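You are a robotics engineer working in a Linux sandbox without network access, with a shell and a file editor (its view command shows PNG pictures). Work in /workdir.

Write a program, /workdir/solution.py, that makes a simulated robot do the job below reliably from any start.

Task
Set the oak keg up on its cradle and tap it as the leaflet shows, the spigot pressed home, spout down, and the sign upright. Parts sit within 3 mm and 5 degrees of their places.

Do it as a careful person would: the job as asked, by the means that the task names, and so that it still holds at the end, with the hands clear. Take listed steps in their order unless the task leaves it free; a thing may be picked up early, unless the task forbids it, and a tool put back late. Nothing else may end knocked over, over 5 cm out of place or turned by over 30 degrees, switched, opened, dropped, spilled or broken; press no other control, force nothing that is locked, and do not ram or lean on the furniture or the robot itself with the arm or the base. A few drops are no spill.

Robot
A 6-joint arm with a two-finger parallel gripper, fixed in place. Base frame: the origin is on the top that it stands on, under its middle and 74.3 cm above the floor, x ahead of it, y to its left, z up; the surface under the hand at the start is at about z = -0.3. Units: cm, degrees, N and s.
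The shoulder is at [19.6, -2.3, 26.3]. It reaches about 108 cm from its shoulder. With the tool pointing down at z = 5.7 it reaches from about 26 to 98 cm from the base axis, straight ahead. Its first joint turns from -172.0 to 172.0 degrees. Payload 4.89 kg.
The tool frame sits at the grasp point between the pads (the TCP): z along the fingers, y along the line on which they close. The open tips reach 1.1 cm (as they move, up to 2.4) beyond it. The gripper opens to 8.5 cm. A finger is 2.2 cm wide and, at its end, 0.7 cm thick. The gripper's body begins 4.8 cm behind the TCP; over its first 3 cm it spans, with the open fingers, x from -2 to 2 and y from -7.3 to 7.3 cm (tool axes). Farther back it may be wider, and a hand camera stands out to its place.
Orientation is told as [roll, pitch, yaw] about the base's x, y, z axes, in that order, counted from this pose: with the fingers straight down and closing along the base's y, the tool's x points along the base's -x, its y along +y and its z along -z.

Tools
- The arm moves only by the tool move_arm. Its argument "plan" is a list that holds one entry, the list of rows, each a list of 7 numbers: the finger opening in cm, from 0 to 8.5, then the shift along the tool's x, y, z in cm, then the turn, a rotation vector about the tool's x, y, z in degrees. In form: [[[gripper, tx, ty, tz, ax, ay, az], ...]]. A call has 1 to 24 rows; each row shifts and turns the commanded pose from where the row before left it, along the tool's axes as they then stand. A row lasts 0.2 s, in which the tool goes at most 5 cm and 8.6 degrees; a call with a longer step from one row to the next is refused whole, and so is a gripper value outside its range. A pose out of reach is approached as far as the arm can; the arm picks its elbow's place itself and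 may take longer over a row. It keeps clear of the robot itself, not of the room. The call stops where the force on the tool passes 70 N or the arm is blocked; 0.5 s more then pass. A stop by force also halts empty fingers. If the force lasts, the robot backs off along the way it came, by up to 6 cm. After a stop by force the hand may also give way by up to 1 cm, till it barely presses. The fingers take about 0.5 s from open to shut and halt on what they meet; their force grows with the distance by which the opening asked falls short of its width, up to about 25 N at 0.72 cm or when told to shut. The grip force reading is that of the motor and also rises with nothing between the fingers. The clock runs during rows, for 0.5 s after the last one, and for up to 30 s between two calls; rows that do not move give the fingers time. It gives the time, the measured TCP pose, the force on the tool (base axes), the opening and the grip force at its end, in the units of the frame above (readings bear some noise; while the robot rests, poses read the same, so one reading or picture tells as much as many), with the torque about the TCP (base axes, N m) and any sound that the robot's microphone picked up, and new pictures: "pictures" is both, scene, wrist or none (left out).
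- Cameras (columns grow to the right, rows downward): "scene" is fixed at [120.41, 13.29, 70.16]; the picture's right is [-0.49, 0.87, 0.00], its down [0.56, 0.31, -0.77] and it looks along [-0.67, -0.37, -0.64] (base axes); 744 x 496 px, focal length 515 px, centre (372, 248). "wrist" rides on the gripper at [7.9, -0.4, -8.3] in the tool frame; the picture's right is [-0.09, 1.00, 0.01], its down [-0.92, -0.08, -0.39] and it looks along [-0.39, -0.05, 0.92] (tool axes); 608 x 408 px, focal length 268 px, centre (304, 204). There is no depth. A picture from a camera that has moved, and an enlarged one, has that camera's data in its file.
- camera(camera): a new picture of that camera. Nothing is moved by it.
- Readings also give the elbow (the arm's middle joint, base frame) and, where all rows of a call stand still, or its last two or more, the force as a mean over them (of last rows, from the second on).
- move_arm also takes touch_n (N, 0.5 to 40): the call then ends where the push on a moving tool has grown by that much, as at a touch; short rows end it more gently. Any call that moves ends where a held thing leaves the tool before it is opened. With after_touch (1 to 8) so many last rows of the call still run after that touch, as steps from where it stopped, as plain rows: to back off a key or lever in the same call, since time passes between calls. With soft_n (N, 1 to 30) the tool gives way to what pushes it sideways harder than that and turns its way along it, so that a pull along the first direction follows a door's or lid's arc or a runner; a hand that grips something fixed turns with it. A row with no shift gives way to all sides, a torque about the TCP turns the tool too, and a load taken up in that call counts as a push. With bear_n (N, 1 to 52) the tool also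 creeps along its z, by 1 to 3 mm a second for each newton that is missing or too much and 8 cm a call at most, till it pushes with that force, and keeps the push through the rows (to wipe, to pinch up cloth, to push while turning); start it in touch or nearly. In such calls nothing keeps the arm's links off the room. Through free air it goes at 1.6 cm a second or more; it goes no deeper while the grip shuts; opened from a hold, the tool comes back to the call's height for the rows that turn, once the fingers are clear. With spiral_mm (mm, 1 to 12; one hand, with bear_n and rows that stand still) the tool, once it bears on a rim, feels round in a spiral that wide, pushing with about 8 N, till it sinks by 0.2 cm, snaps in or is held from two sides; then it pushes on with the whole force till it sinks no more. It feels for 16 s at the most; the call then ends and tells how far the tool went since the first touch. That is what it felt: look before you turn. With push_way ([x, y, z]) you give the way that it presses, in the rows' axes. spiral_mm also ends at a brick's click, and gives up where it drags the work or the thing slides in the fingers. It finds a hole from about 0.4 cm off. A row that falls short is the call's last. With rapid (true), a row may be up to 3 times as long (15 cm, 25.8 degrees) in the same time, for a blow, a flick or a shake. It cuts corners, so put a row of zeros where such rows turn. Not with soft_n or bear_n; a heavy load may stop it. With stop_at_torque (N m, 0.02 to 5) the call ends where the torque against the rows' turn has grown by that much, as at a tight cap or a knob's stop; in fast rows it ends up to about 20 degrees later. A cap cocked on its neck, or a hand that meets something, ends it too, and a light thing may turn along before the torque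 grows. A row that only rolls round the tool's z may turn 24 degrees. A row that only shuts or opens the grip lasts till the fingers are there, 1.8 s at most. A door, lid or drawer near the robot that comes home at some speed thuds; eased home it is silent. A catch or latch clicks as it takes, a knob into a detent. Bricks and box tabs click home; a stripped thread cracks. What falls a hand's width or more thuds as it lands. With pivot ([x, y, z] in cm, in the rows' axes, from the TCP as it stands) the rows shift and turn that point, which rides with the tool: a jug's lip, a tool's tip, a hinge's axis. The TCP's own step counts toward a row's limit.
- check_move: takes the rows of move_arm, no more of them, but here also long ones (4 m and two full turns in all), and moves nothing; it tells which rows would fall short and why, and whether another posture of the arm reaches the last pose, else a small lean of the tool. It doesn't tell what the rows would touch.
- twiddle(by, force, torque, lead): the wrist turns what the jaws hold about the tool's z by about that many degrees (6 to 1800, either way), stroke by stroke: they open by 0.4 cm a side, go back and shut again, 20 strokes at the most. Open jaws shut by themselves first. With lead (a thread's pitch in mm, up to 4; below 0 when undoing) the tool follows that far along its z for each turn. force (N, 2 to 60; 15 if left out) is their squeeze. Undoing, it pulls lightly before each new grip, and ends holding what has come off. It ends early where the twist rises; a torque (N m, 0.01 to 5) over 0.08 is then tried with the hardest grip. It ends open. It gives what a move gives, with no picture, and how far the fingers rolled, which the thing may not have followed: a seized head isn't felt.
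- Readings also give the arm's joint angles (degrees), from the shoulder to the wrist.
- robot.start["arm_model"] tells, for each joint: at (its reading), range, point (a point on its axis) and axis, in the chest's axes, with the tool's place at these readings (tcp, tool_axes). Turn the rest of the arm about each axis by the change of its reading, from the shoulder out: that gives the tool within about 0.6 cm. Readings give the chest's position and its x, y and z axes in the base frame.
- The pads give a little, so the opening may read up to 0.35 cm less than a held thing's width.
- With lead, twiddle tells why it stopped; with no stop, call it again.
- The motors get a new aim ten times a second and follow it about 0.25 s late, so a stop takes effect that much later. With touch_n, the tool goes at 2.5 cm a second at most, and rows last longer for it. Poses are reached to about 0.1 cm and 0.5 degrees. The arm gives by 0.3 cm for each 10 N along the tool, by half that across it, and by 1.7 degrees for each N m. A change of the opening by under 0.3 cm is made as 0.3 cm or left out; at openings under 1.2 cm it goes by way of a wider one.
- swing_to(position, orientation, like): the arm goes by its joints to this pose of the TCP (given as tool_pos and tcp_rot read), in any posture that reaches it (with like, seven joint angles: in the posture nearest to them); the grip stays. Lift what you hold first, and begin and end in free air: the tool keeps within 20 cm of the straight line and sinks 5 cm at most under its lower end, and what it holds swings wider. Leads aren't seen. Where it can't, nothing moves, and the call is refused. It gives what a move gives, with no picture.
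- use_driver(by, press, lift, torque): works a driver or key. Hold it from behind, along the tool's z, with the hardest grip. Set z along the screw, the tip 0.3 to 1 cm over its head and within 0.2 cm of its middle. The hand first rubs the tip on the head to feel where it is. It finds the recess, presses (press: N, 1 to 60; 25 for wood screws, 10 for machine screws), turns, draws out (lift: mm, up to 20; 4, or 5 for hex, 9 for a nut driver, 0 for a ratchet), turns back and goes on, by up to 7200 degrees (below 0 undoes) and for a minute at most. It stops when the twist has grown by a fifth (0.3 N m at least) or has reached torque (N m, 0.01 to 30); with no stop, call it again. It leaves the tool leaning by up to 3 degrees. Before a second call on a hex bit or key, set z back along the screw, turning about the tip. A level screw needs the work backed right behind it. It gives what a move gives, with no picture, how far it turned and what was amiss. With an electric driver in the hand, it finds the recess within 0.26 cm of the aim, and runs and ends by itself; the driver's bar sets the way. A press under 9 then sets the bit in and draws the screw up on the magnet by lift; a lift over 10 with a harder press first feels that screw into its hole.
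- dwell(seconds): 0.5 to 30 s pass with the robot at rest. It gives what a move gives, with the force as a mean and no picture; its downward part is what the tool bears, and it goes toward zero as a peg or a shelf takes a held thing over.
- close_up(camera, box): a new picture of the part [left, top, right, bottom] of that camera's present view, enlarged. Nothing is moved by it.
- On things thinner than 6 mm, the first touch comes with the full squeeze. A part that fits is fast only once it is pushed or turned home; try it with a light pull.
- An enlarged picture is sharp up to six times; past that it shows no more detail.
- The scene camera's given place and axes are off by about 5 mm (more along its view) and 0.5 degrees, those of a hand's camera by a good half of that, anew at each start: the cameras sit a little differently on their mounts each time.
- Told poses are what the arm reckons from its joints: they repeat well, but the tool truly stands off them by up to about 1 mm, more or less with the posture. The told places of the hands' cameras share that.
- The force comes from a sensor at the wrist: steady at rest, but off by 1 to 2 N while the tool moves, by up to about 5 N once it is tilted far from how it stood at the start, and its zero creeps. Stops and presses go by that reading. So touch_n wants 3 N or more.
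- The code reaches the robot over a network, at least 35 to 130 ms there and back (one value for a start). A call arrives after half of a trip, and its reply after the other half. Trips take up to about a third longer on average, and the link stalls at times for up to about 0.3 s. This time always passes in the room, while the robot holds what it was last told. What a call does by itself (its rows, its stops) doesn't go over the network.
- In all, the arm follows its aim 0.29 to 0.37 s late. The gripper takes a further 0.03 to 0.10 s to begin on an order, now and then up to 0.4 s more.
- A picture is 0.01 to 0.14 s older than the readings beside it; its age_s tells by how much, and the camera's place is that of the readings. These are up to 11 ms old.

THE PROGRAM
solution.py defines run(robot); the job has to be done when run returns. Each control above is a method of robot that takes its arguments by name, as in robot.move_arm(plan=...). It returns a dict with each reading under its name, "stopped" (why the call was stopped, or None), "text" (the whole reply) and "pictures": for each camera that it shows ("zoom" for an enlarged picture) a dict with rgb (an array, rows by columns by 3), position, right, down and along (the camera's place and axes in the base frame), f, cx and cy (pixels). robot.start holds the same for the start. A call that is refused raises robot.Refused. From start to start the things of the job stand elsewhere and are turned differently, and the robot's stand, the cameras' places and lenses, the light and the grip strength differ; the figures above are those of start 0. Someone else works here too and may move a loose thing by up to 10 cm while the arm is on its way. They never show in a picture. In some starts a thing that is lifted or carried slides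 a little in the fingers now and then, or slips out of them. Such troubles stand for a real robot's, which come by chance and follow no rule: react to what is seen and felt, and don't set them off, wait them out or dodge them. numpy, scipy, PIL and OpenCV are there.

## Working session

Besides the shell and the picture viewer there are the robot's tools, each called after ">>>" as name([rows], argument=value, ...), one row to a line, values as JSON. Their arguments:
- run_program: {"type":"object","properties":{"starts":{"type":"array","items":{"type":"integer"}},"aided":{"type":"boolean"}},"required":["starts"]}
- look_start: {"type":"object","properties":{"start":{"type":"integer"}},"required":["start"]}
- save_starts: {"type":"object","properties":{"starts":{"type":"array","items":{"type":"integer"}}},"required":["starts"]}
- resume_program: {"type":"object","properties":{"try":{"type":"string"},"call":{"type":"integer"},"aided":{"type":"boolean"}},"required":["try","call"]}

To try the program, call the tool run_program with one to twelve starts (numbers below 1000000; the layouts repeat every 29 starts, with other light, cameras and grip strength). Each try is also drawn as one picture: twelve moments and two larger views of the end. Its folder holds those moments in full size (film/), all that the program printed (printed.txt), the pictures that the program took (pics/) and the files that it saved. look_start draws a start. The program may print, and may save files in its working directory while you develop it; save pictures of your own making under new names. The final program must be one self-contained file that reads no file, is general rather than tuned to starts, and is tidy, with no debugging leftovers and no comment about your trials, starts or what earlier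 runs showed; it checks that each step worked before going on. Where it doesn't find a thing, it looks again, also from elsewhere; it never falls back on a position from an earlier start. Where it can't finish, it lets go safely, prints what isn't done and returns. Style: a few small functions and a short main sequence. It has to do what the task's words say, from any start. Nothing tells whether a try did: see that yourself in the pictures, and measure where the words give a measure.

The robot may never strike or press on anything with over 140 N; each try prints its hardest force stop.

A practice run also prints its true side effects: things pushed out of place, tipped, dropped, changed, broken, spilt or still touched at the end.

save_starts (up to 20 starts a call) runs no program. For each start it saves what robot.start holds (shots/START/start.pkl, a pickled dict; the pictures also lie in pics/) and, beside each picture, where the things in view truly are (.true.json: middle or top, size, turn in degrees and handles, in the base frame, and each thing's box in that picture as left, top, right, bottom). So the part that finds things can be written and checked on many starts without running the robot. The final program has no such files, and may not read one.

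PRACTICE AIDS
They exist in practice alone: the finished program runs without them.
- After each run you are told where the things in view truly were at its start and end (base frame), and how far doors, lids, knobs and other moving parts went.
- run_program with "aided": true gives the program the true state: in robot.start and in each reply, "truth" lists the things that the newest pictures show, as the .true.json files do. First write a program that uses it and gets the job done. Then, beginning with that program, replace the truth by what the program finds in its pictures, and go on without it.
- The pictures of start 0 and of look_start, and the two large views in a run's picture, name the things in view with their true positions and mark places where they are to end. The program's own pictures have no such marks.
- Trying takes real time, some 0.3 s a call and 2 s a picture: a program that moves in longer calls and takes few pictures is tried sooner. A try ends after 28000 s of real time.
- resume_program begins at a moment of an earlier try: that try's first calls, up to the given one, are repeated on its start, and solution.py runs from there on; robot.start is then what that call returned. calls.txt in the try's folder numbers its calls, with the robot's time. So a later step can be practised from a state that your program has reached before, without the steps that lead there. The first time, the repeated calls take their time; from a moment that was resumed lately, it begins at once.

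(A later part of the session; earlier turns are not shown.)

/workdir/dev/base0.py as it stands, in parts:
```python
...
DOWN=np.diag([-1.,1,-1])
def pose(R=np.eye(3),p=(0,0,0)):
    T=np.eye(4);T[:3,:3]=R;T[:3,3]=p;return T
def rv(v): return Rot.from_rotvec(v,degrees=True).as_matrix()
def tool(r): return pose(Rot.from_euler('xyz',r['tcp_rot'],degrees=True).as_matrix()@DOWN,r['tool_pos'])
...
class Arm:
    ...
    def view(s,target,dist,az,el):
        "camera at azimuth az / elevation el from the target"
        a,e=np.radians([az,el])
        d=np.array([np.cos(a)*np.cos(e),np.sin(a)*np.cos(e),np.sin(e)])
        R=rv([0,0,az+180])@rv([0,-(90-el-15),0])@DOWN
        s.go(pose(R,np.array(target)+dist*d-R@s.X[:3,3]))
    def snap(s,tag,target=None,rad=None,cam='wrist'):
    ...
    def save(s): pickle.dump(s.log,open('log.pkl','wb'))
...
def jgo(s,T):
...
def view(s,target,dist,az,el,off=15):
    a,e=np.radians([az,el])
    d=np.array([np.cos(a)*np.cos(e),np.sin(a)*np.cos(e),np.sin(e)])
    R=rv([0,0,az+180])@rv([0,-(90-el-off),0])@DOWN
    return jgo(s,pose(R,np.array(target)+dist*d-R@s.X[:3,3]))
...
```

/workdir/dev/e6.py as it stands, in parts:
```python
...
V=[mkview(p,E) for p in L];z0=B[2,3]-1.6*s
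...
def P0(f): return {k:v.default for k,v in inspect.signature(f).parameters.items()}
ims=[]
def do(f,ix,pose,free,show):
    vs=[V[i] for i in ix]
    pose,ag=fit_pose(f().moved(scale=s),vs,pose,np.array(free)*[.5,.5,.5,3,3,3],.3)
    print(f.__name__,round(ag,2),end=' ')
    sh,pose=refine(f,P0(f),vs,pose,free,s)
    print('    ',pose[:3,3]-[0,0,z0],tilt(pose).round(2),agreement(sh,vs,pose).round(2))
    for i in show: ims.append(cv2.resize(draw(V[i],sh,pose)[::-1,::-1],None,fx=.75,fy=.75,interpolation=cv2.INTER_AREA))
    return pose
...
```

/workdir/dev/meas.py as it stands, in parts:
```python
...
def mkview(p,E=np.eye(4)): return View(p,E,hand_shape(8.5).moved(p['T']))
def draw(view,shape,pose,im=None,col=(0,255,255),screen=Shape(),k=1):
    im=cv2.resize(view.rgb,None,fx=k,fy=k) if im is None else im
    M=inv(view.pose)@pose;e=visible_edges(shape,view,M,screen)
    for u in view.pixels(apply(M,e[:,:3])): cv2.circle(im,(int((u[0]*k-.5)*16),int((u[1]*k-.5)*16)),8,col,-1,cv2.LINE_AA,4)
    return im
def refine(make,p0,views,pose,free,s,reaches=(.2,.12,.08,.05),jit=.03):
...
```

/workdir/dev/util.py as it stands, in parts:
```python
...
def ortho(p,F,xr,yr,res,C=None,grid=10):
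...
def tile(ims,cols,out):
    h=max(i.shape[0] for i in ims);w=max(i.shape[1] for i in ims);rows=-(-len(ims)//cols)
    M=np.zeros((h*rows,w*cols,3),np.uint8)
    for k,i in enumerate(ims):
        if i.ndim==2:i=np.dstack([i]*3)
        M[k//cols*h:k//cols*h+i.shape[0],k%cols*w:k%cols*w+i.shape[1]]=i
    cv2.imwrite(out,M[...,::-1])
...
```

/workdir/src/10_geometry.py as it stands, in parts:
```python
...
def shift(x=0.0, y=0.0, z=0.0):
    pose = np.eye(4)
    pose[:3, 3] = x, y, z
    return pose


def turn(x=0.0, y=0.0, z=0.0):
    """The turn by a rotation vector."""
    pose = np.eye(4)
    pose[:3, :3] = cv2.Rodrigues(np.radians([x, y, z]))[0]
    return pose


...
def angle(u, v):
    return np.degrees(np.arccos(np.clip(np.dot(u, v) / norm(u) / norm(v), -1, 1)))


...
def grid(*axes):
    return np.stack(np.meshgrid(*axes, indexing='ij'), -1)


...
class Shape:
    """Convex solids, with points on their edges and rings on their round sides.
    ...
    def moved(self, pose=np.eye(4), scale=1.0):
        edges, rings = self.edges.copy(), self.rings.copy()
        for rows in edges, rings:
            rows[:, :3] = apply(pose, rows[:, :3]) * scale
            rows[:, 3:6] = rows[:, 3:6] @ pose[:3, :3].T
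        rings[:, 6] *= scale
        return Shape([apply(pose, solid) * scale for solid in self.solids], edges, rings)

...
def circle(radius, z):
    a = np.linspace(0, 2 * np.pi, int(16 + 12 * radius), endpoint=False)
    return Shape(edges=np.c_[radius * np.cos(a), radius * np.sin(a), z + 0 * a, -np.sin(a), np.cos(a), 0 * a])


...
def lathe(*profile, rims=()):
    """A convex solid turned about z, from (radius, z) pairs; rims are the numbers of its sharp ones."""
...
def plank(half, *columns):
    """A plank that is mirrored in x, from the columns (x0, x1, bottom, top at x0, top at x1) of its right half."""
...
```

View /workdir/tmp/a.png

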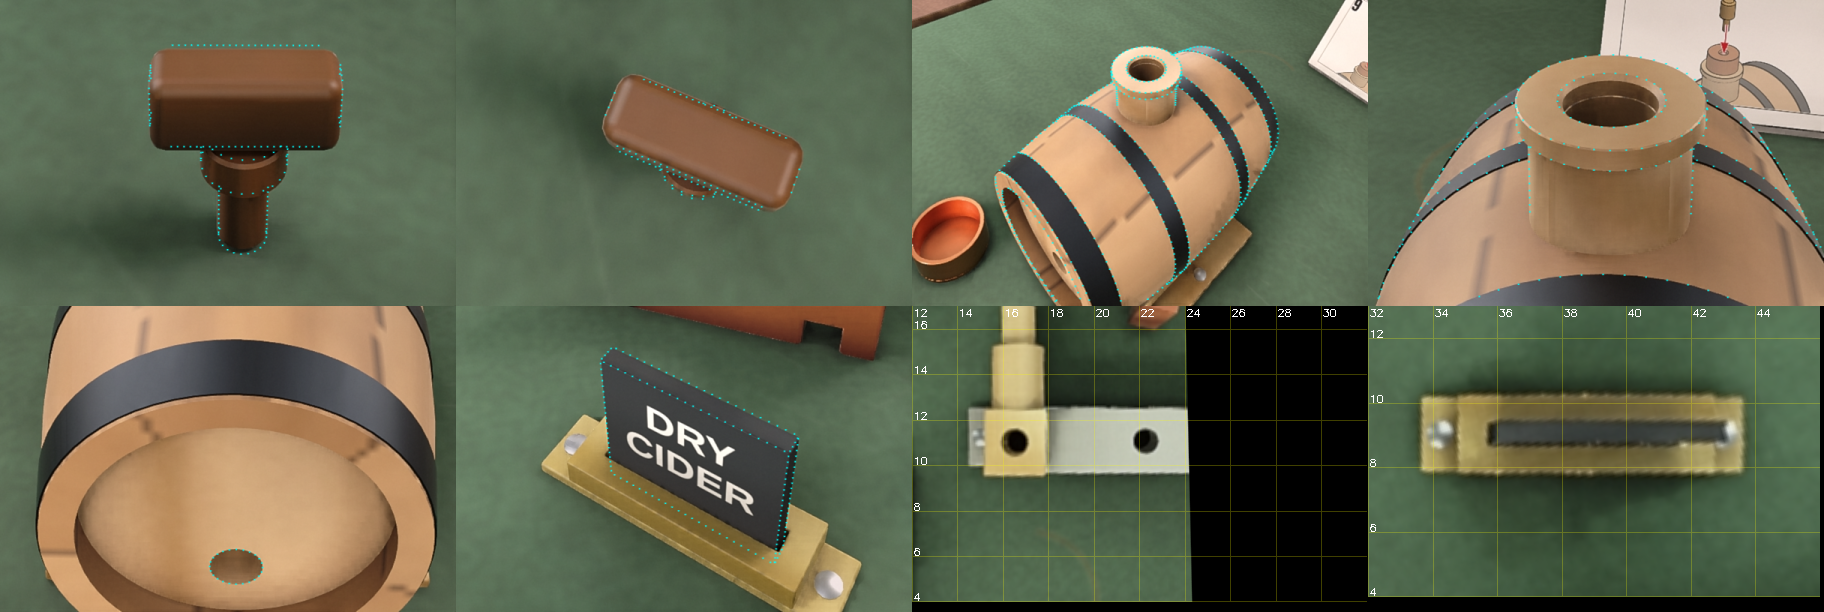

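```bash
cd /workdir; cat dev/base0.py > solution.py; cat >> solution.py <<'E'
def run(robot):
    a=Arm(robot)
    a.jgo(pose(DOWN,[55,-5,14]))
    T0=tool(a.r);C=np.eye(4)
    def mv(row,n=1,**kw):
        nonlocal C
        a.r=robot.move_arm(plan=[[[a.g,*row]]*n],**kw)
        for _ in range(n):C=C@pose(rv(row[3:]),row[:3])
        D=np.linalg.inv(T0@C)@tool(a.r)
        print(row,n,'dev',D[:3,3],Rot.from_matrix(D[:3,:3]).as_rotvec(degrees=True).round(1),a.r['time_s'],a.r['wrist_force'],a.r['stopped'])
    print(a.r['tool_pos'],a.r['tcp_rot'])
    for i in range(3): mv([0]*6)
    for i in range(4): mv([.02,0,0,0,0,0])
    for i in range(3): mv([0,-.05,0,0,0,0])
    for i in range(3): mv([0,0,0,0,0,.2])
    for i in range(4): mv([0,0,.5,0,0,0])
    for i in range(2): mv([0,0,3,0,0,0])
    mv([0]*6)
    for i in range(2): mv([0,0,-3,0,0,0])
    a.g=0;mv([0]*6)
    mv([0,0,4,0,0,0],2)
    mv([0,0,.25,0,0,0],16,touch_n=4)
    print(a.r)
    mv([0]*6,2)
    mv([0,0,-1,0,0,0])
    mv([0,0,.1,0,0,0],16,touch_n=4)
    mv([0]*6,2)
    mv([0,0,.1,0,0,0],2)
    mv([0]*6,2)
    print(robot.check_move(plan=[[[0,50,0,0,0,0,0],[0,0,0,-30,0,0,0]]]))
    mv([0,0,-3,0,0,0],4)
    a.g=8.5
    for az,el in [(-112,50),(-22,35),(68,35),(23,40)]:
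        if a.view([22.9,-21.9,2],24,az,el,5): a.snap('handle',[22.9,-21.9,1.6],2.8)
    for az,el in [(90,80),(0,60),(180,60)]:
        if a.view([20,-42,2],30,az,el,15): a.snap('rack',[[26,-43,1],[10,-41,1]],[7,6])
    a.save()
E
```

```text
(no output)
```

>>> run_program(starts=[12], aided=true)

```text
start 12: the program ran to its end; ended at 124 s after 74 calls; force stops 0; side effects: none; picture: runs/006_start12/film.png
truly, at the start (base frame, cm): cradle rail middle [32.4, -10.9, 1.6], turned -94.0 degrees; cradle saddle middle [6.1, -32.4, 2.3], turned -167.0 degrees; cradle rail middle [9.0, -52.2, 1.6], turned -164.0 degrees; cradle saddle middle [24.4, -54.6, 2.3], turned 76.0 degrees; small oak keg middle [73.5, -31.9, 7.6], turned 179.0 degrees; spigot handle middle [22.9, -21.9, 1.6], turned -112.0 degrees; wooden bung middle [72.5, -9.9, 0.9], turned -67.0 degrees; vent peg middle [20.9, -33.6, 1.3], turned -76.0 degrees; copper drip dish middle [81.7, -21.3, 0.8], turned -34.0 degrees; chalk sign middle [9.8, -40.6, 2.7], turned 179.0 degrees; wooden spigot middle [31.6, -45.4, 2.7], turned 179.0 degrees
truly, at the end (base frame, cm): cradle rail middle [32.4, -10.9, 1.6], turned -94.0 degrees; cradle saddle middle [6.1, -32.4, 2.3], turned -167.0 degrees; cradle rail middle [9.0, -52.2, 1.6], turned -164.0 degrees; cradle saddle middle [24.4, -54.6, 2.3], turned 76.0 degrees; small oak keg middle [73.5, -31.9, 7.6], turned 179.0 degrees; spigot handle middle [22.9, -21.9, 1.6], turned -112.0 degrees; wooden bung middle [72.5, -9.9, 0.9], turned -67.0 degrees; vent peg middle [20.9, -33.6, 1.3], turned -76.0 degrees; copper drip dish middle [81.7, -21.3, 0.8], turned -34.0 degrees; chalk sign middle [9.8, -40.6, 2.7], turned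 179.0 degrees; wooden spigot middle [31.6, -45.4, 2.7], turned 179.0 degrees
6 [-0.1, 0.0, 0.7] stopped in row 12: the force on the tool changed by as much as was asked; the commanded pose now lies on the row's line, as far along as the tool got
[0, 0, 0, 0, 0, 0] 2 dev [-0.02   0.021 -2.6  ] [ 0.   0.  -0.1] 37.7 [-0.1, 0.1, 0.6] None
[0, 0, 0.1, 0, 0, 0] 2 dev [-0.02   0.021 -2.8  ] [ 0.   0.  -0.1] 38.7 [-1.4, 0.6, 6.0] None
[0, 0, 0, 0, 0, 0] 2 dev [-0.02   0.021 -2.8  ] [ 0.   0.  -0.1] 39.8 [-1.3, 0.8, 5.9] None
{'stopped': None, 'text': "would fall short: row 1, 2 (row 1: the arm would meet the robot's body; short by 29.1 cm and 0.0 degrees; no clear posture reaches the last pose from here)", 'would fall short': "row 1, 2 (row 1: the arm would meet the robot's body; short by 29.1 cm and 0.0 degrees; no clear posture reaches the last pose from here)", 'truth': [{'name': 'cradle rail', 'centre': [32.4, -10.9, 1.6], 'size': [16.8, 1.4, 3.9], 'yaw': -94.0, 'tilt': 0, 'foot_top_z': [-0.4, 3.6]}, {'name': 'cradle saddle', 'centre': [6.1, -32.4, 2.3], 'size': [13.0, 1.4, 5.4], 'yaw': -167.0, 'tilt': 0, 'foot_top_z': [-0.4, 5.0]}, {'name': 'cradle rail', 'centre': [9.0, -52.2, 1.6], 'size': [16.8, 1.4, 3.9], 'yaw': -164.0, 'tilt': 0, 'foot_top_z': [-0.4, 3.6]}, {'name': 'cradle saddle', 'centre': [24.4, -54.6, 2.3], 'size': [13.0, 1.4, 5.4], 'yaw': 76.0, 'tilt': 0, 'foot_top_z': [-0.4, 5.0]}, {'name': 'small oak keg', 'centre': [73.5, -31.9, 7.6], 'size': [11.7, 14.3, 16.3], 'yaw': 179.0, 'tilt': 92, 'foot_top_z': [0.2, 14.9]}, {'name': 'spigot handle', 'centre': [22.9, -21.9, 1.6], 'size': [3.4, 1.6, 4.0], 'yaw': -112.0, 'tilt': 0, 'foot_top_z': [-0.4, 3.7]}, {'name': 'wooden bung', 'centre': [72.5, -9.9, 0.9], 'size': [3.0, 3.0, 2.6], 'yaw': -67.0, 'tilt': 0, 'foot_top_z':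 [-0.4, 2.2]}, {'name': 'vent peg', 'centre': [20.9, -33.6, 1.3], 'size': [1.4, 1.4, 3.4], 'yaw': -76.0, 'tilt': 0, 'foot_top_z': [-0.4, 3.0]}, {'name': 'copper drip dish', 'centre': [81.7, -21.3, 0.8], 'size': [4.7, 4.7, 2.4], 'yaw': -34.0, 'tilt': 0, 'foot_top_z': [-0.4, 2.0]}, {'name': 'chalk sign', 'centre': [9.8, -40.6, 2.7], 'size': [5.9, 0.6, 5.4], 'yaw': 179.0, 'tilt': 0, 'foot_top_z': [0.0, 5.4]}, {'name': 'wooden spigot', 'centre': [31.6, -45.4, 2.7], 'size': [2.4, 3.9, 7.0], 'yaw': 179.0, 'tilt': 87, 'foot_top_z': [0.5, 4.9]}], 'pictures': {}}
[0, 0, -3, 0, 0, 0] 4 dev [-0.    0.   -2.61] [ 0.   0.  -0.1] 41.3 [0.1, 0.2, -0.5] None
snap 1.42
snap 1.03
unreachable [-23.906   1.694 160.033 163.997 139.962  87.037]
snap 0.86
snap 1.12
snap 0.99
snap 0.99
```

```bash
cd /workdir; d=$(ls -d runs/* | tail -1); grep -v ^snap $d/printed.txt | head -c 3000
```

```text
[54.96, -4.99, 14.0] [-0.1, 0.0, -0.1]
[0, 0, 0, 0, 0, 0] 1 dev [0. 0. 0.] [-0. -0. -0.] 8.6 [0.5, 0.7, 0.2] None
[0, 0, 0, 0, 0, 0] 1 dev [0. 0. 0.] [-0. -0. -0.] 9.5 [0.3, 0.7, 0.3] None
[0, 0, 0, 0, 0, 0] 1 dev [0. 0. 0.] [-0. -0. -0.] 10.4 [0.2, 0.4, 0.1] None
[0.02, 0, 0, 0, 0, 0] 1 dev [-0.02  0.    0.  ] [-0. -0. -0.] 11.2 [0.4, 0.6, 0.1] None
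[0.02, 0, 0, 0, 0, 0] 1 dev [-0.04  0.    0.  ] [-0. -0. -0.] 12.1 [0.5, 0.7, 0.2] None
[0.02, 0, 0, 0, 0, 0] 1 dev [-0.06  0.    0.  ] [-0. -0. -0.] 12.9 [0.2, 0.5, 0.0] None
[0.02, 0, 0, 0, 0, 0] 1 dev [-0.08  0.    0.  ] [-0. -0. -0.] 13.8 [0.4, 0.5, 0.2] None
[0, -0.05, 0, 0, 0, 0] 1 dev [ 0.01 -0.03  0.02] [-0. -0. -0.] 14.7 [0.7, 0.5, 0.0] None
[0, -0.05, 0, 0, 0, 0] 1 dev [-0.    0.03  0.01] [-0. -0. -0.] 15.5 [0.5, 0.7, 0.0] None
[0, -0.05, 0, 0, 0, 0] 1 dev [-0.05 -0.   -0.01] [-0. -0. -0.] 16.4 [0.1, 0.4, -0.1] None
[0, 0, 0, 0, 0, 0.2] 1 dev [-0.05  0.    0.  ] [ 0.   0.  -0.2] 17.2 [0.2, 0.5, -0.1] None
[0, 0, 0, 0, 0, 0.2] 1 dev [-0.05  0.    0.  ] [0.  0.  0.1] 18.1 [0.2, 0.4, -0.1] None
[0, 0, 0, 0, 0, 0.2] 1 dev [-0.05  0.    0.  ] [ 0.   0.  -0.1] 19.0 [0.1, 0.5, -0.1] None
[0, 0, 0.5, 0, 0, 0] 1 dev [-0.06  -0.008  0.02 ] [ 0.   0.1 -0.1] 19.8 [0.0, 0.4, 0.4] None
[0, 0, 0.5, 0, 0, 0] 1 dev [-0.08   0.013  0.03 ] [ 0.   0.  -0.1] 20.7 [0.3, 0.2, 0.3] None
[0, 0, 0.5, 0, 0, 0] 1 dev [-0.06   0.003  0.   ] [ 0.   0.  -0.1] 21.6 [0.6, 0.1, 0.5] None
[0, 0, 0.5, 0, 0, 0] 1 dev [-0.05   0.014 -0.03 ] [ 0.   0.  -0.1] 22.4 [0.1, 0.2, -0.1] None
[0, 0, 3, 0, 0, 0] 1 dev [-0.041 -0.021  0.05 ] [ 0.   0.1 -0.1] 23.3 [-0.1, 0.2, 0.3] None
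[0, 0, 3, 0, 0, 0] 1 dev [-0.01   0.024  0.02 ] [ 0.   0.1 -0.1] 24.1 [0.1, 0.1, 0.2] None
[0, 0, 0, 0, 0, 0] 1 dev [-0.01   0.014  0.02 ] [ 0.   0.  -0.1] 25.0 [0.1, 0.3, 0.2] None
[0, 0, -3, 0, 0, 0] 1 dev [-0.03  -0.011  0.   ] [ 0.   0.  -0.1] 25.9 [0.5, 0.1, -0.6] None
[0, 0, -3, 0, 0, 0] 1 dev [0.01  0.003 0.01 ] [ 0.   0.  -0.1] 26.7 [0.3, -0.2, -0.6] None
[0, 0, 0, 0, 0, 0] 1 dev [0.01  0.003 0.03 ] [ 0.   0.  -0.1] 28.0 [0.4, -0.1, -0.3] None
[0, 0, 4, 0, 0, 0] 2 dev [-0.01   0.018  0.04 ] [-0.1  0.1 -0.1] 29.0 [0.2, 0.1, 0.3] None
[0, 0, 0.25, 0, 0, 0] 16 dev [-0.     0.011 -2.01 ] [ 0.   0.  -0.1] 31.6 [0.1, -0.1, 0.9] stopped in row 10: the force on the tool changed by as much as was asked; the commanded pose now lies on the row's line, as far along as the tool got
{'stopped': "stopped in row 10: the force on the tool changed by as much as was asked; the commanded pose now lies on the row's line, as far along as the tool got", 'text': "time_s: 31.6\ntool_pos: [54.88, -5.15, 2.01]\ntcp_rot: [-0.1, 0.0, -0.6]\nwrist_force: [0.1, -0.1, 0.9]\ntorque: [-0.01, 0.0, 0.04]\nwidth: 0.0\nfinger_force: 17.7\njoint angles: [-21.8, 31.7, 0.0, 125.8, 157.6, 90.1, -21.2]\nelbow: [27.01, -7.71, 62.41]\njoints allow a turn about the tool's z of: [190.0, -150.0]\nchest position: [-0.01, -0.0, 26.29]\nchest axes: [[1.0, 0.0, 0.0], [0.0, 1.0, 0.0], [0.0, 0.0, 1.0]]\
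```

```bash
cd /workdir; cp runs/006_start12/log.pkl dev/m12b.pkl; cat dev/base0.py > solution.py; cat >> solution.py <<'E'
def run(robot):
    a=Arm(robot)
    C=tool(a.r);out=[]
    def mv(row,n=1,**kw):
        nonlocal C
        a.r=robot.move_arm(plan=[[[a.g,*map(float,row)]]*n],**kw)
        for _ in range(n):C=C@pose(rv(row[3:]),row[:3])
        out.append((row,C,tool(a.r),a.r['joint angles'],kw))
    mv([0,-2,2,0,0,5],6)
    for i in range(16): mv([.025,0,0,0,0,0])
    for i in range(10): mv([-.025,0,0,0,0,0])
    for i in range(12): mv([0,0,.025,0,0,0])
    for i in range(12): mv([0,0,0,.1,0,0])
    for i in range(12): mv([0,0,.13,0,0,0])
    for i in range(12): mv([.025,0,0,0,0,0],touch_n=10)
    for i in range(12): mv([.025,0,0,0,0,0],soft_n=20)
    for i in range(8): mv([0,0,0,0,0,.1],soft_n=20)
    for i in range(6): mv([0,0,.13,0,0,0],soft_n=20,touch_n=5)
    pickle.dump(out,open('log.pkl','wb'))
E
```

```text
(no output)
```

>>> run_program(starts=[12], aided=true)

```text
start 12: the program ran to its end; ended at 88 s after 101 calls; force stops 0; side effects: none; picture: runs/007_start12/film.png
truly, at the start (base frame, cm): cradle rail middle [32.4, -10.9, 1.6], turned -94.0 degrees; cradle saddle middle [6.1, -32.4, 2.3], turned -167.0 degrees; cradle rail middle [9.0, -52.2, 1.6], turned -164.0 degrees; cradle saddle middle [24.4, -54.6, 2.3], turned 76.0 degrees; small oak keg middle [73.5, -31.9, 7.6], turned 179.0 degrees; spigot handle middle [22.9, -21.9, 1.6], turned -112.0 degrees; wooden bung middle [72.5, -9.9, 0.9], turned -67.0 degrees; vent peg middle [20.9, -33.6, 1.3], turned -76.0 degrees; copper drip dish middle [81.7, -21.3, 0.8], turned -34.0 degrees; chalk sign middle [9.8, -40.6, 2.7], turned 179.0 degrees;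 wooden spigot middle [31.6, -45.4, 2.7], turned 179.0 degrees
truly, at the end (base frame, cm): cradle rail middle [32.4, -10.9, 1.6], turned -94.0 degrees; cradle saddle middle [6.1, -32.4, 2.3], turned -167.0 degrees; cradle rail middle [9.0, -52.2, 1.6], turned -164.0 degrees; cradle saddle middle [24.4, -54.6, 2.3], turned 76.0 degrees; small oak keg middle [73.5, -31.9, 7.6], turned 179.0 degrees; spigot handle middle [22.9, -21.9, 1.6], turned -112.0 degrees; wooden bung middle [72.5, -9.9, 0.9], turned -67.0 degrees; vent peg middle [20.9, -33.6, 1.3], turned -76.0 degrees; copper drip dish middle [81.7, -21.3, 0.8], turned -34.0 degrees; chalk sign middle [9.8, -40.6, 2.7], turned 179.0 degrees; wooden spigot middle [31.6, -45.4, 2.7], turned 179.0 degrees
```

```bash
cd /workdir/dev; python3 - <<'E'
from util import *
import glob
L=pickle.load(open(sorted(glob.glob('../runs/*'))[-1]+'/log.pkl','rb'))
I=np.linalg.inv(L[0][1])
f=lambda T:' '.join('%5.2f'%v for v in np.r_[(I@T)[:3,3],Rot.from_matrix((I@T)[:3,:3]).as_rotvec(degrees=True)])
last=None
for i,(row,C,T,q,kw) in enumerate(L):
    if last is None or abs(T-last).max()>.012 or abs(T-last)[:3,:3].max()>.001: print(i,f(C),'|',f(T),T[:3,3],list(kw))
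    last=T
E
```

```text
0 -0.00  0.00  0.00  0.00 -0.00  0.00 |  0.01 -0.04  0.03 -0.09 -0.15 -0.20 [55.45  3.13 17.13] []
1  0.02  0.00  0.00  0.00 -0.00  0.00 |  0.02 -0.00  0.00  0.01 -0.25 -0.30 [55.46  3.17 17.16] []
3  0.07  0.00 -0.00  0.00 -0.00  0.00 |  0.06  0.07  0.01  0.01 -0.25 -0.30 [55.46  3.25 17.15] []
5  0.12  0.00 -0.00  0.00 -0.00  0.00 |  0.13 -0.04  0.01  0.01 -0.25 -0.30 [55.35  3.19 17.15] []
9  0.22  0.00 -0.00  0.00 -0.00  0.00 |  0.23  0.02  0.00  0.01 -0.25 -0.30 [55.29  3.29 17.16] []
15  0.37  0.00 -0.00  0.00 -0.00  0.00 |  0.37 -0.02  0.02  0.01 -0.25 -0.30 [55.15  3.33 17.14] []
19  0.32  0.00 -0.00  0.00 -0.00  0.00 |  0.22  0.02  0.00  0.01 -0.15 -0.30 [55.3   3.29 17.16] []
20  0.30  0.00 -0.00  0.00 -0.00  0.00 |  0.22  0.02  0.00  0.01 -0.25 -0.30 [55.3   3.29 17.16] []
25  0.17  0.00 -0.00  0.00 -0.00  0.00 |  0.11 -0.03  0.00  0.01 -0.15 -0.30 [55.37  3.19 17.16] []
26  0.15  0.00 -0.00  0.00 -0.00  0.00 |  0.11 -0.03  0.00  0.01 -0.25 -0.30 [55.37  3.19 17.16] []
29  0.15  0.00  0.07  0.00 -0.00  0.00 |  0.14 -0.02  0.11  0.01 -0.15 -0.30 [55.35  3.21 17.05] []
30  0.15  0.00  0.10  0.00 -0.00  0.00 |  0.14 -0.02  0.11  0.01 -0.25 -0.30 [55.35  3.21 17.05] []
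34  0.15 -0.00  0.20  0.00 -0.00  0.00 |  0.13 -0.02  0.25  0.01 -0.15 -0.30 [55.36  3.21 16.91] []
35  0.15 -0.00  0.22  0.00 -0.00  0.00 |  0.13 -0.02  0.24  0.01 -0.25 -0.30 [55.36  3.21 16.92] []
41  0.15 -0.00  0.30  0.30  0.00  0.00 |  0.12 -0.02  0.25  0.41  0.05  0.20 [55.37  3.2  16.91] []
47  0.15 -0.00  0.30  0.90  0.00  0.00 |  0.13 -0.00  0.25  0.91  0.25  0.20 [55.37  3.22 16.91] []
50  0.15 -0.00  0.30  1.20  0.00  0.00 |  0.13  0.01  0.24  1.11 -0.15  0.20 [55.37  3.23 16.92] []
51  0.15 -0.00  0.43  1.20  0.00  0.00 |  0.13  0.02  0.45  1.11 -0.15  0.20 [55.38  3.24 16.71] []
52  0.15 -0.01  0.56  1.20  0.00  0.00 |  0.11 -0.01  0.56  1.11 -0.15  0.20 [55.38  3.2  16.6 ] []
53  0.15 -0.01  0.69  1.20  0.00  0.00 |  0.13 -0.00  0.64  1.11 -0.15  0.20 [55.37  3.22 16.52] []
54  0.15 -0.01  0.82  1.20  0.00  0.00 |  0.11  0.00  0.77  1.11 -0.15  0.20 [55.39  3.21 16.39] []
55  0.15 -0.01  0.95  1.20  0.00  0.00 |  0.10  0.01  0.97  1.11 -0.15  0.20 [55.4   3.21 16.19] []
56  0.15 -0.02  1.08  1.20  0.00  0.00 |  0.11  0.01  1.05  1.11 -0.15  0.20 [55.39  3.22 16.11] []
57  0.15 -0.02  1.21  1.20  0.00  0.00 |  0.13 -0.00  1.17  1.11 -0.15  0.20 [55.37  3.22 15.99] []
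58  0.15 -0.02  1.34  1.20  0.00  0.00 |  0.11 -0.00  1.27  1.11 -0.15  0.20 [55.38  3.21 15.89] []
59  0.15 -0.02  1.47  1.20  0.00  0.00 |  0.12 -0.00  1.49  1.11 -0.15  0.20 [55.38  3.21 15.67] []
60  0.15 -0.03  1.60  1.20  0.00  0.00 |  0.11  0.00  1.59  1.11 -0.15  0.20 [55.39  3.21 15.57] []
61  0.15 -0.03  1.73  1.20  0.00  0.00 |  0.12 -0.02  1.70  1.11 -0.15  0.20 [55.37  3.2  15.46] []
62  0.15 -0.03  1.86  1.20  0.00  0.00 |  0.13  0.00  1.81  1.11 -0.15  0.20 [55.37  3.22 15.35] []
66  0.25 -0.03  1.86  1.20  0.00  0.00 |  0.24 -0.04  1.81  1.11 -0.15  0.20 [55.25  3.24 15.35] ['touch_n']
72  0.40 -0.03  1.86  1.20  0.00  0.00 |  0.35  0.00  1.83  1.11 -0.15  0.20 [55.18  3.33 15.33] ['touch_n']
77  0.53 -0.03  1.86  1.20  0.00  0.00 |  0.47 -0.06  1.82  1.11 -0.15  0.20 [55.05  3.34 15.34] ['soft_n']
83  0.68 -0.03  1.86  1.20  0.00  0.00 |  0.56  0.02  1.81  1.11 -0.15  0.20 [55.01  3.45 15.35] ['soft_n']
92  0.75 -0.03  1.86  1.20 -0.01  0.60 |  0.62 -0.07  1.81  1.11 -0.14  0.70 [54.91  3.4  15.35] ['soft_n']
95  0.75 -0.04  1.99  1.20 -0.01  0.80 |  0.61 -0.08  1.96  1.11 -0.14  0.70 [54.91  3.39 15.2 ] ['soft_n', 'touch_n']
96  0.75 -0.04  2.12  1.20 -0.01  0.80 |  0.60 -0.08  2.03  1.11 -0.14  0.70 [54.92  3.39 15.13] ['soft_n', 'touch_n']
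97  0.75 -0.04  2.25  1.20 -0.01  0.80 |  0.61 -0.08  2.28  1.11 -0.14  0.70 [54.91  3.39 14.88] ['soft_n', 'touch_n']
98  0.75 -0.04  2.38  1.20 -0.01  0.80 |  0.61 -0.07  2.36  1.11 -0.14  0.70 [54.92  3.4  14.8 ] ['soft_n', 'touch_n']
99  0.75 -0.05  2.51  1.20 -0.01  0.80 |  0.59 -0.06  2.47  1.11 -0.14  0.70 [54.94  3.4  14.69] ['soft_n', 'touch_n']
100  0.75 -0.05  2.64  1.20 -0.01  0.80 |  0.62 -0.07  2.55  1.11 -0.14  0.70 [54.91  3.4  14.61] ['soft_n', 'touch_n']
```

```bash
cd /workdir/dev
cat > e8.py <<'E'
from e6 import *
z0-=.05
Lb=pickle.load(open('m12b.pkl','rb'));n=len(L);L+=Lb;V+=[mkview(p,E) for p in Lb];print([(i,p['tag']) for i,p in enumerate(L) if i>=n])
def rod(a,b,r):
    a,b=np.array(a,float),np.array(b,float);d=b-a;ax=np.cross([0,0,1],d);ang=angle([0,0,1],d)
    return lathe((r,0),(r,norm(d))).moved(shift(*a)@turn(*(ax/(norm(ax)+1e-9)*ang)))
def handle(q=.47,m=1.8,r=.8,m2=2.5,lo=2.5,h=4.1,l=1.7,t=.6,c=.25):
    C=grid((c-l,l-c),(c-t,t-c),(lo+c,h-c)).reshape(-1,3)
    R=sum((rod(a,b,c) for a,b in itertools.combinations(C,2) if (a!=b).sum()==1),Shape())
    return lathe((q,0),(q,m),rims=[0])+lathe((r,m),(r,m2),rims=[0,1])+Shape([R.corners],rings=R.rings)
sh,P=refine(handle,P0(handle),[V[i] for i in [76,78,n+1,n+3,n+5]],shift(22.93,-21.93,z0)@turn(z=-112),[1,1,0,0,0,1],s,(.15,.1,.07,.05,.04),jit=.01)
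for i in [76,n+3,n+5]:ims.append(cv2.resize(draw(V[i],sh,P)[::-1,::-1],None,fx=.75,fy=.75,interpolation=cv2.INTER_AREA))
S=np.diag([s,s,s,1])
def o(i,F,xr,yr,res,g=1): return util.ortho(L[i],F,xr,yr,res,V[i].pose,g)
ims.append(o(n+7,B@S@shift(z=1.2),[12,32],[4,17],.044,2))
def rack(l=6.7,t=1.25,h=2.8,fl=8,fh=.35,b=-.5,c=4.3,rb=.55,rc=.38): return plank(t,(-l,l,0,h,h),(l,fl,0,fh,fh))+circle(rb,h).moved(shift(b))+circle(rc,h).moved(shift(c))
do(rack,[n+7,n+10,n+13,86,88,92],B@shift(22.45*s,11.1*s,z0-B[2,3]),[1,1,0,0,0,1],[n+7,n+10])
def stand(l=3.9,t=1.15,h=1.6,fl=5.2,fh=.35): return plank(t,(-l,l,0,h,h),(l,fl,0,fh,fh))
do(stand,[n+8,n+11,n+14,94,96],B@shift(38.6*s,9*s,z0-B[2,3]),[1,1,0,0,0,1],[96])
ims.append(o(46,B@S@shift(z=-1.3),[-32,-12],[-8,6],.044,2))
util.tile(ims,4,'../tmp/a.png')
E
python3 e8.py
```

```text
[(105, 'handle'), (106, 'handle_z'), (107, 'handle'), (108, 'handle_z'), (109, 'handle'), (110, 'handle_z'), (111, 'rack'), (112, 'rack_z'), (113, 'rack_z'), (114, 'rack'), (115, 'rack_z'), (116, 'rack_z'), (117, 'rack'), (118, 'rack_z'), (119, 'rack_z')]
q=0.469, m=1.775, r=0.798, m2=2.456, lo=2.531, h=4.131, l=1.692, t=0.587, c=0.275 | pose [ 0.023 -0.     0.     0.     0.     0.403] med 0.51 jit 0.012
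rack 0.32 l=6.830, t=1.410, h=2.816, fl=8.045, fh=0.143, b=-0.187, c=4.716, rb=0.552, rc=0.278 | pose [-0.121  0.037  0.     0.     0.     1.284] med 0.49 jit 0.042
     [ 26.044 -43.016  -0.05 ] 0.0 0.73
stand 0.58 l=4.002, t=1.212, h=1.444, fl=5.245, fh=0.312 | pose [ 0.095 -0.056  0.     0.     0.    -0.012] med 0.51 jit 0.061
     [  9.708 -40.638  -0.05 ] 0.0 0.76
```

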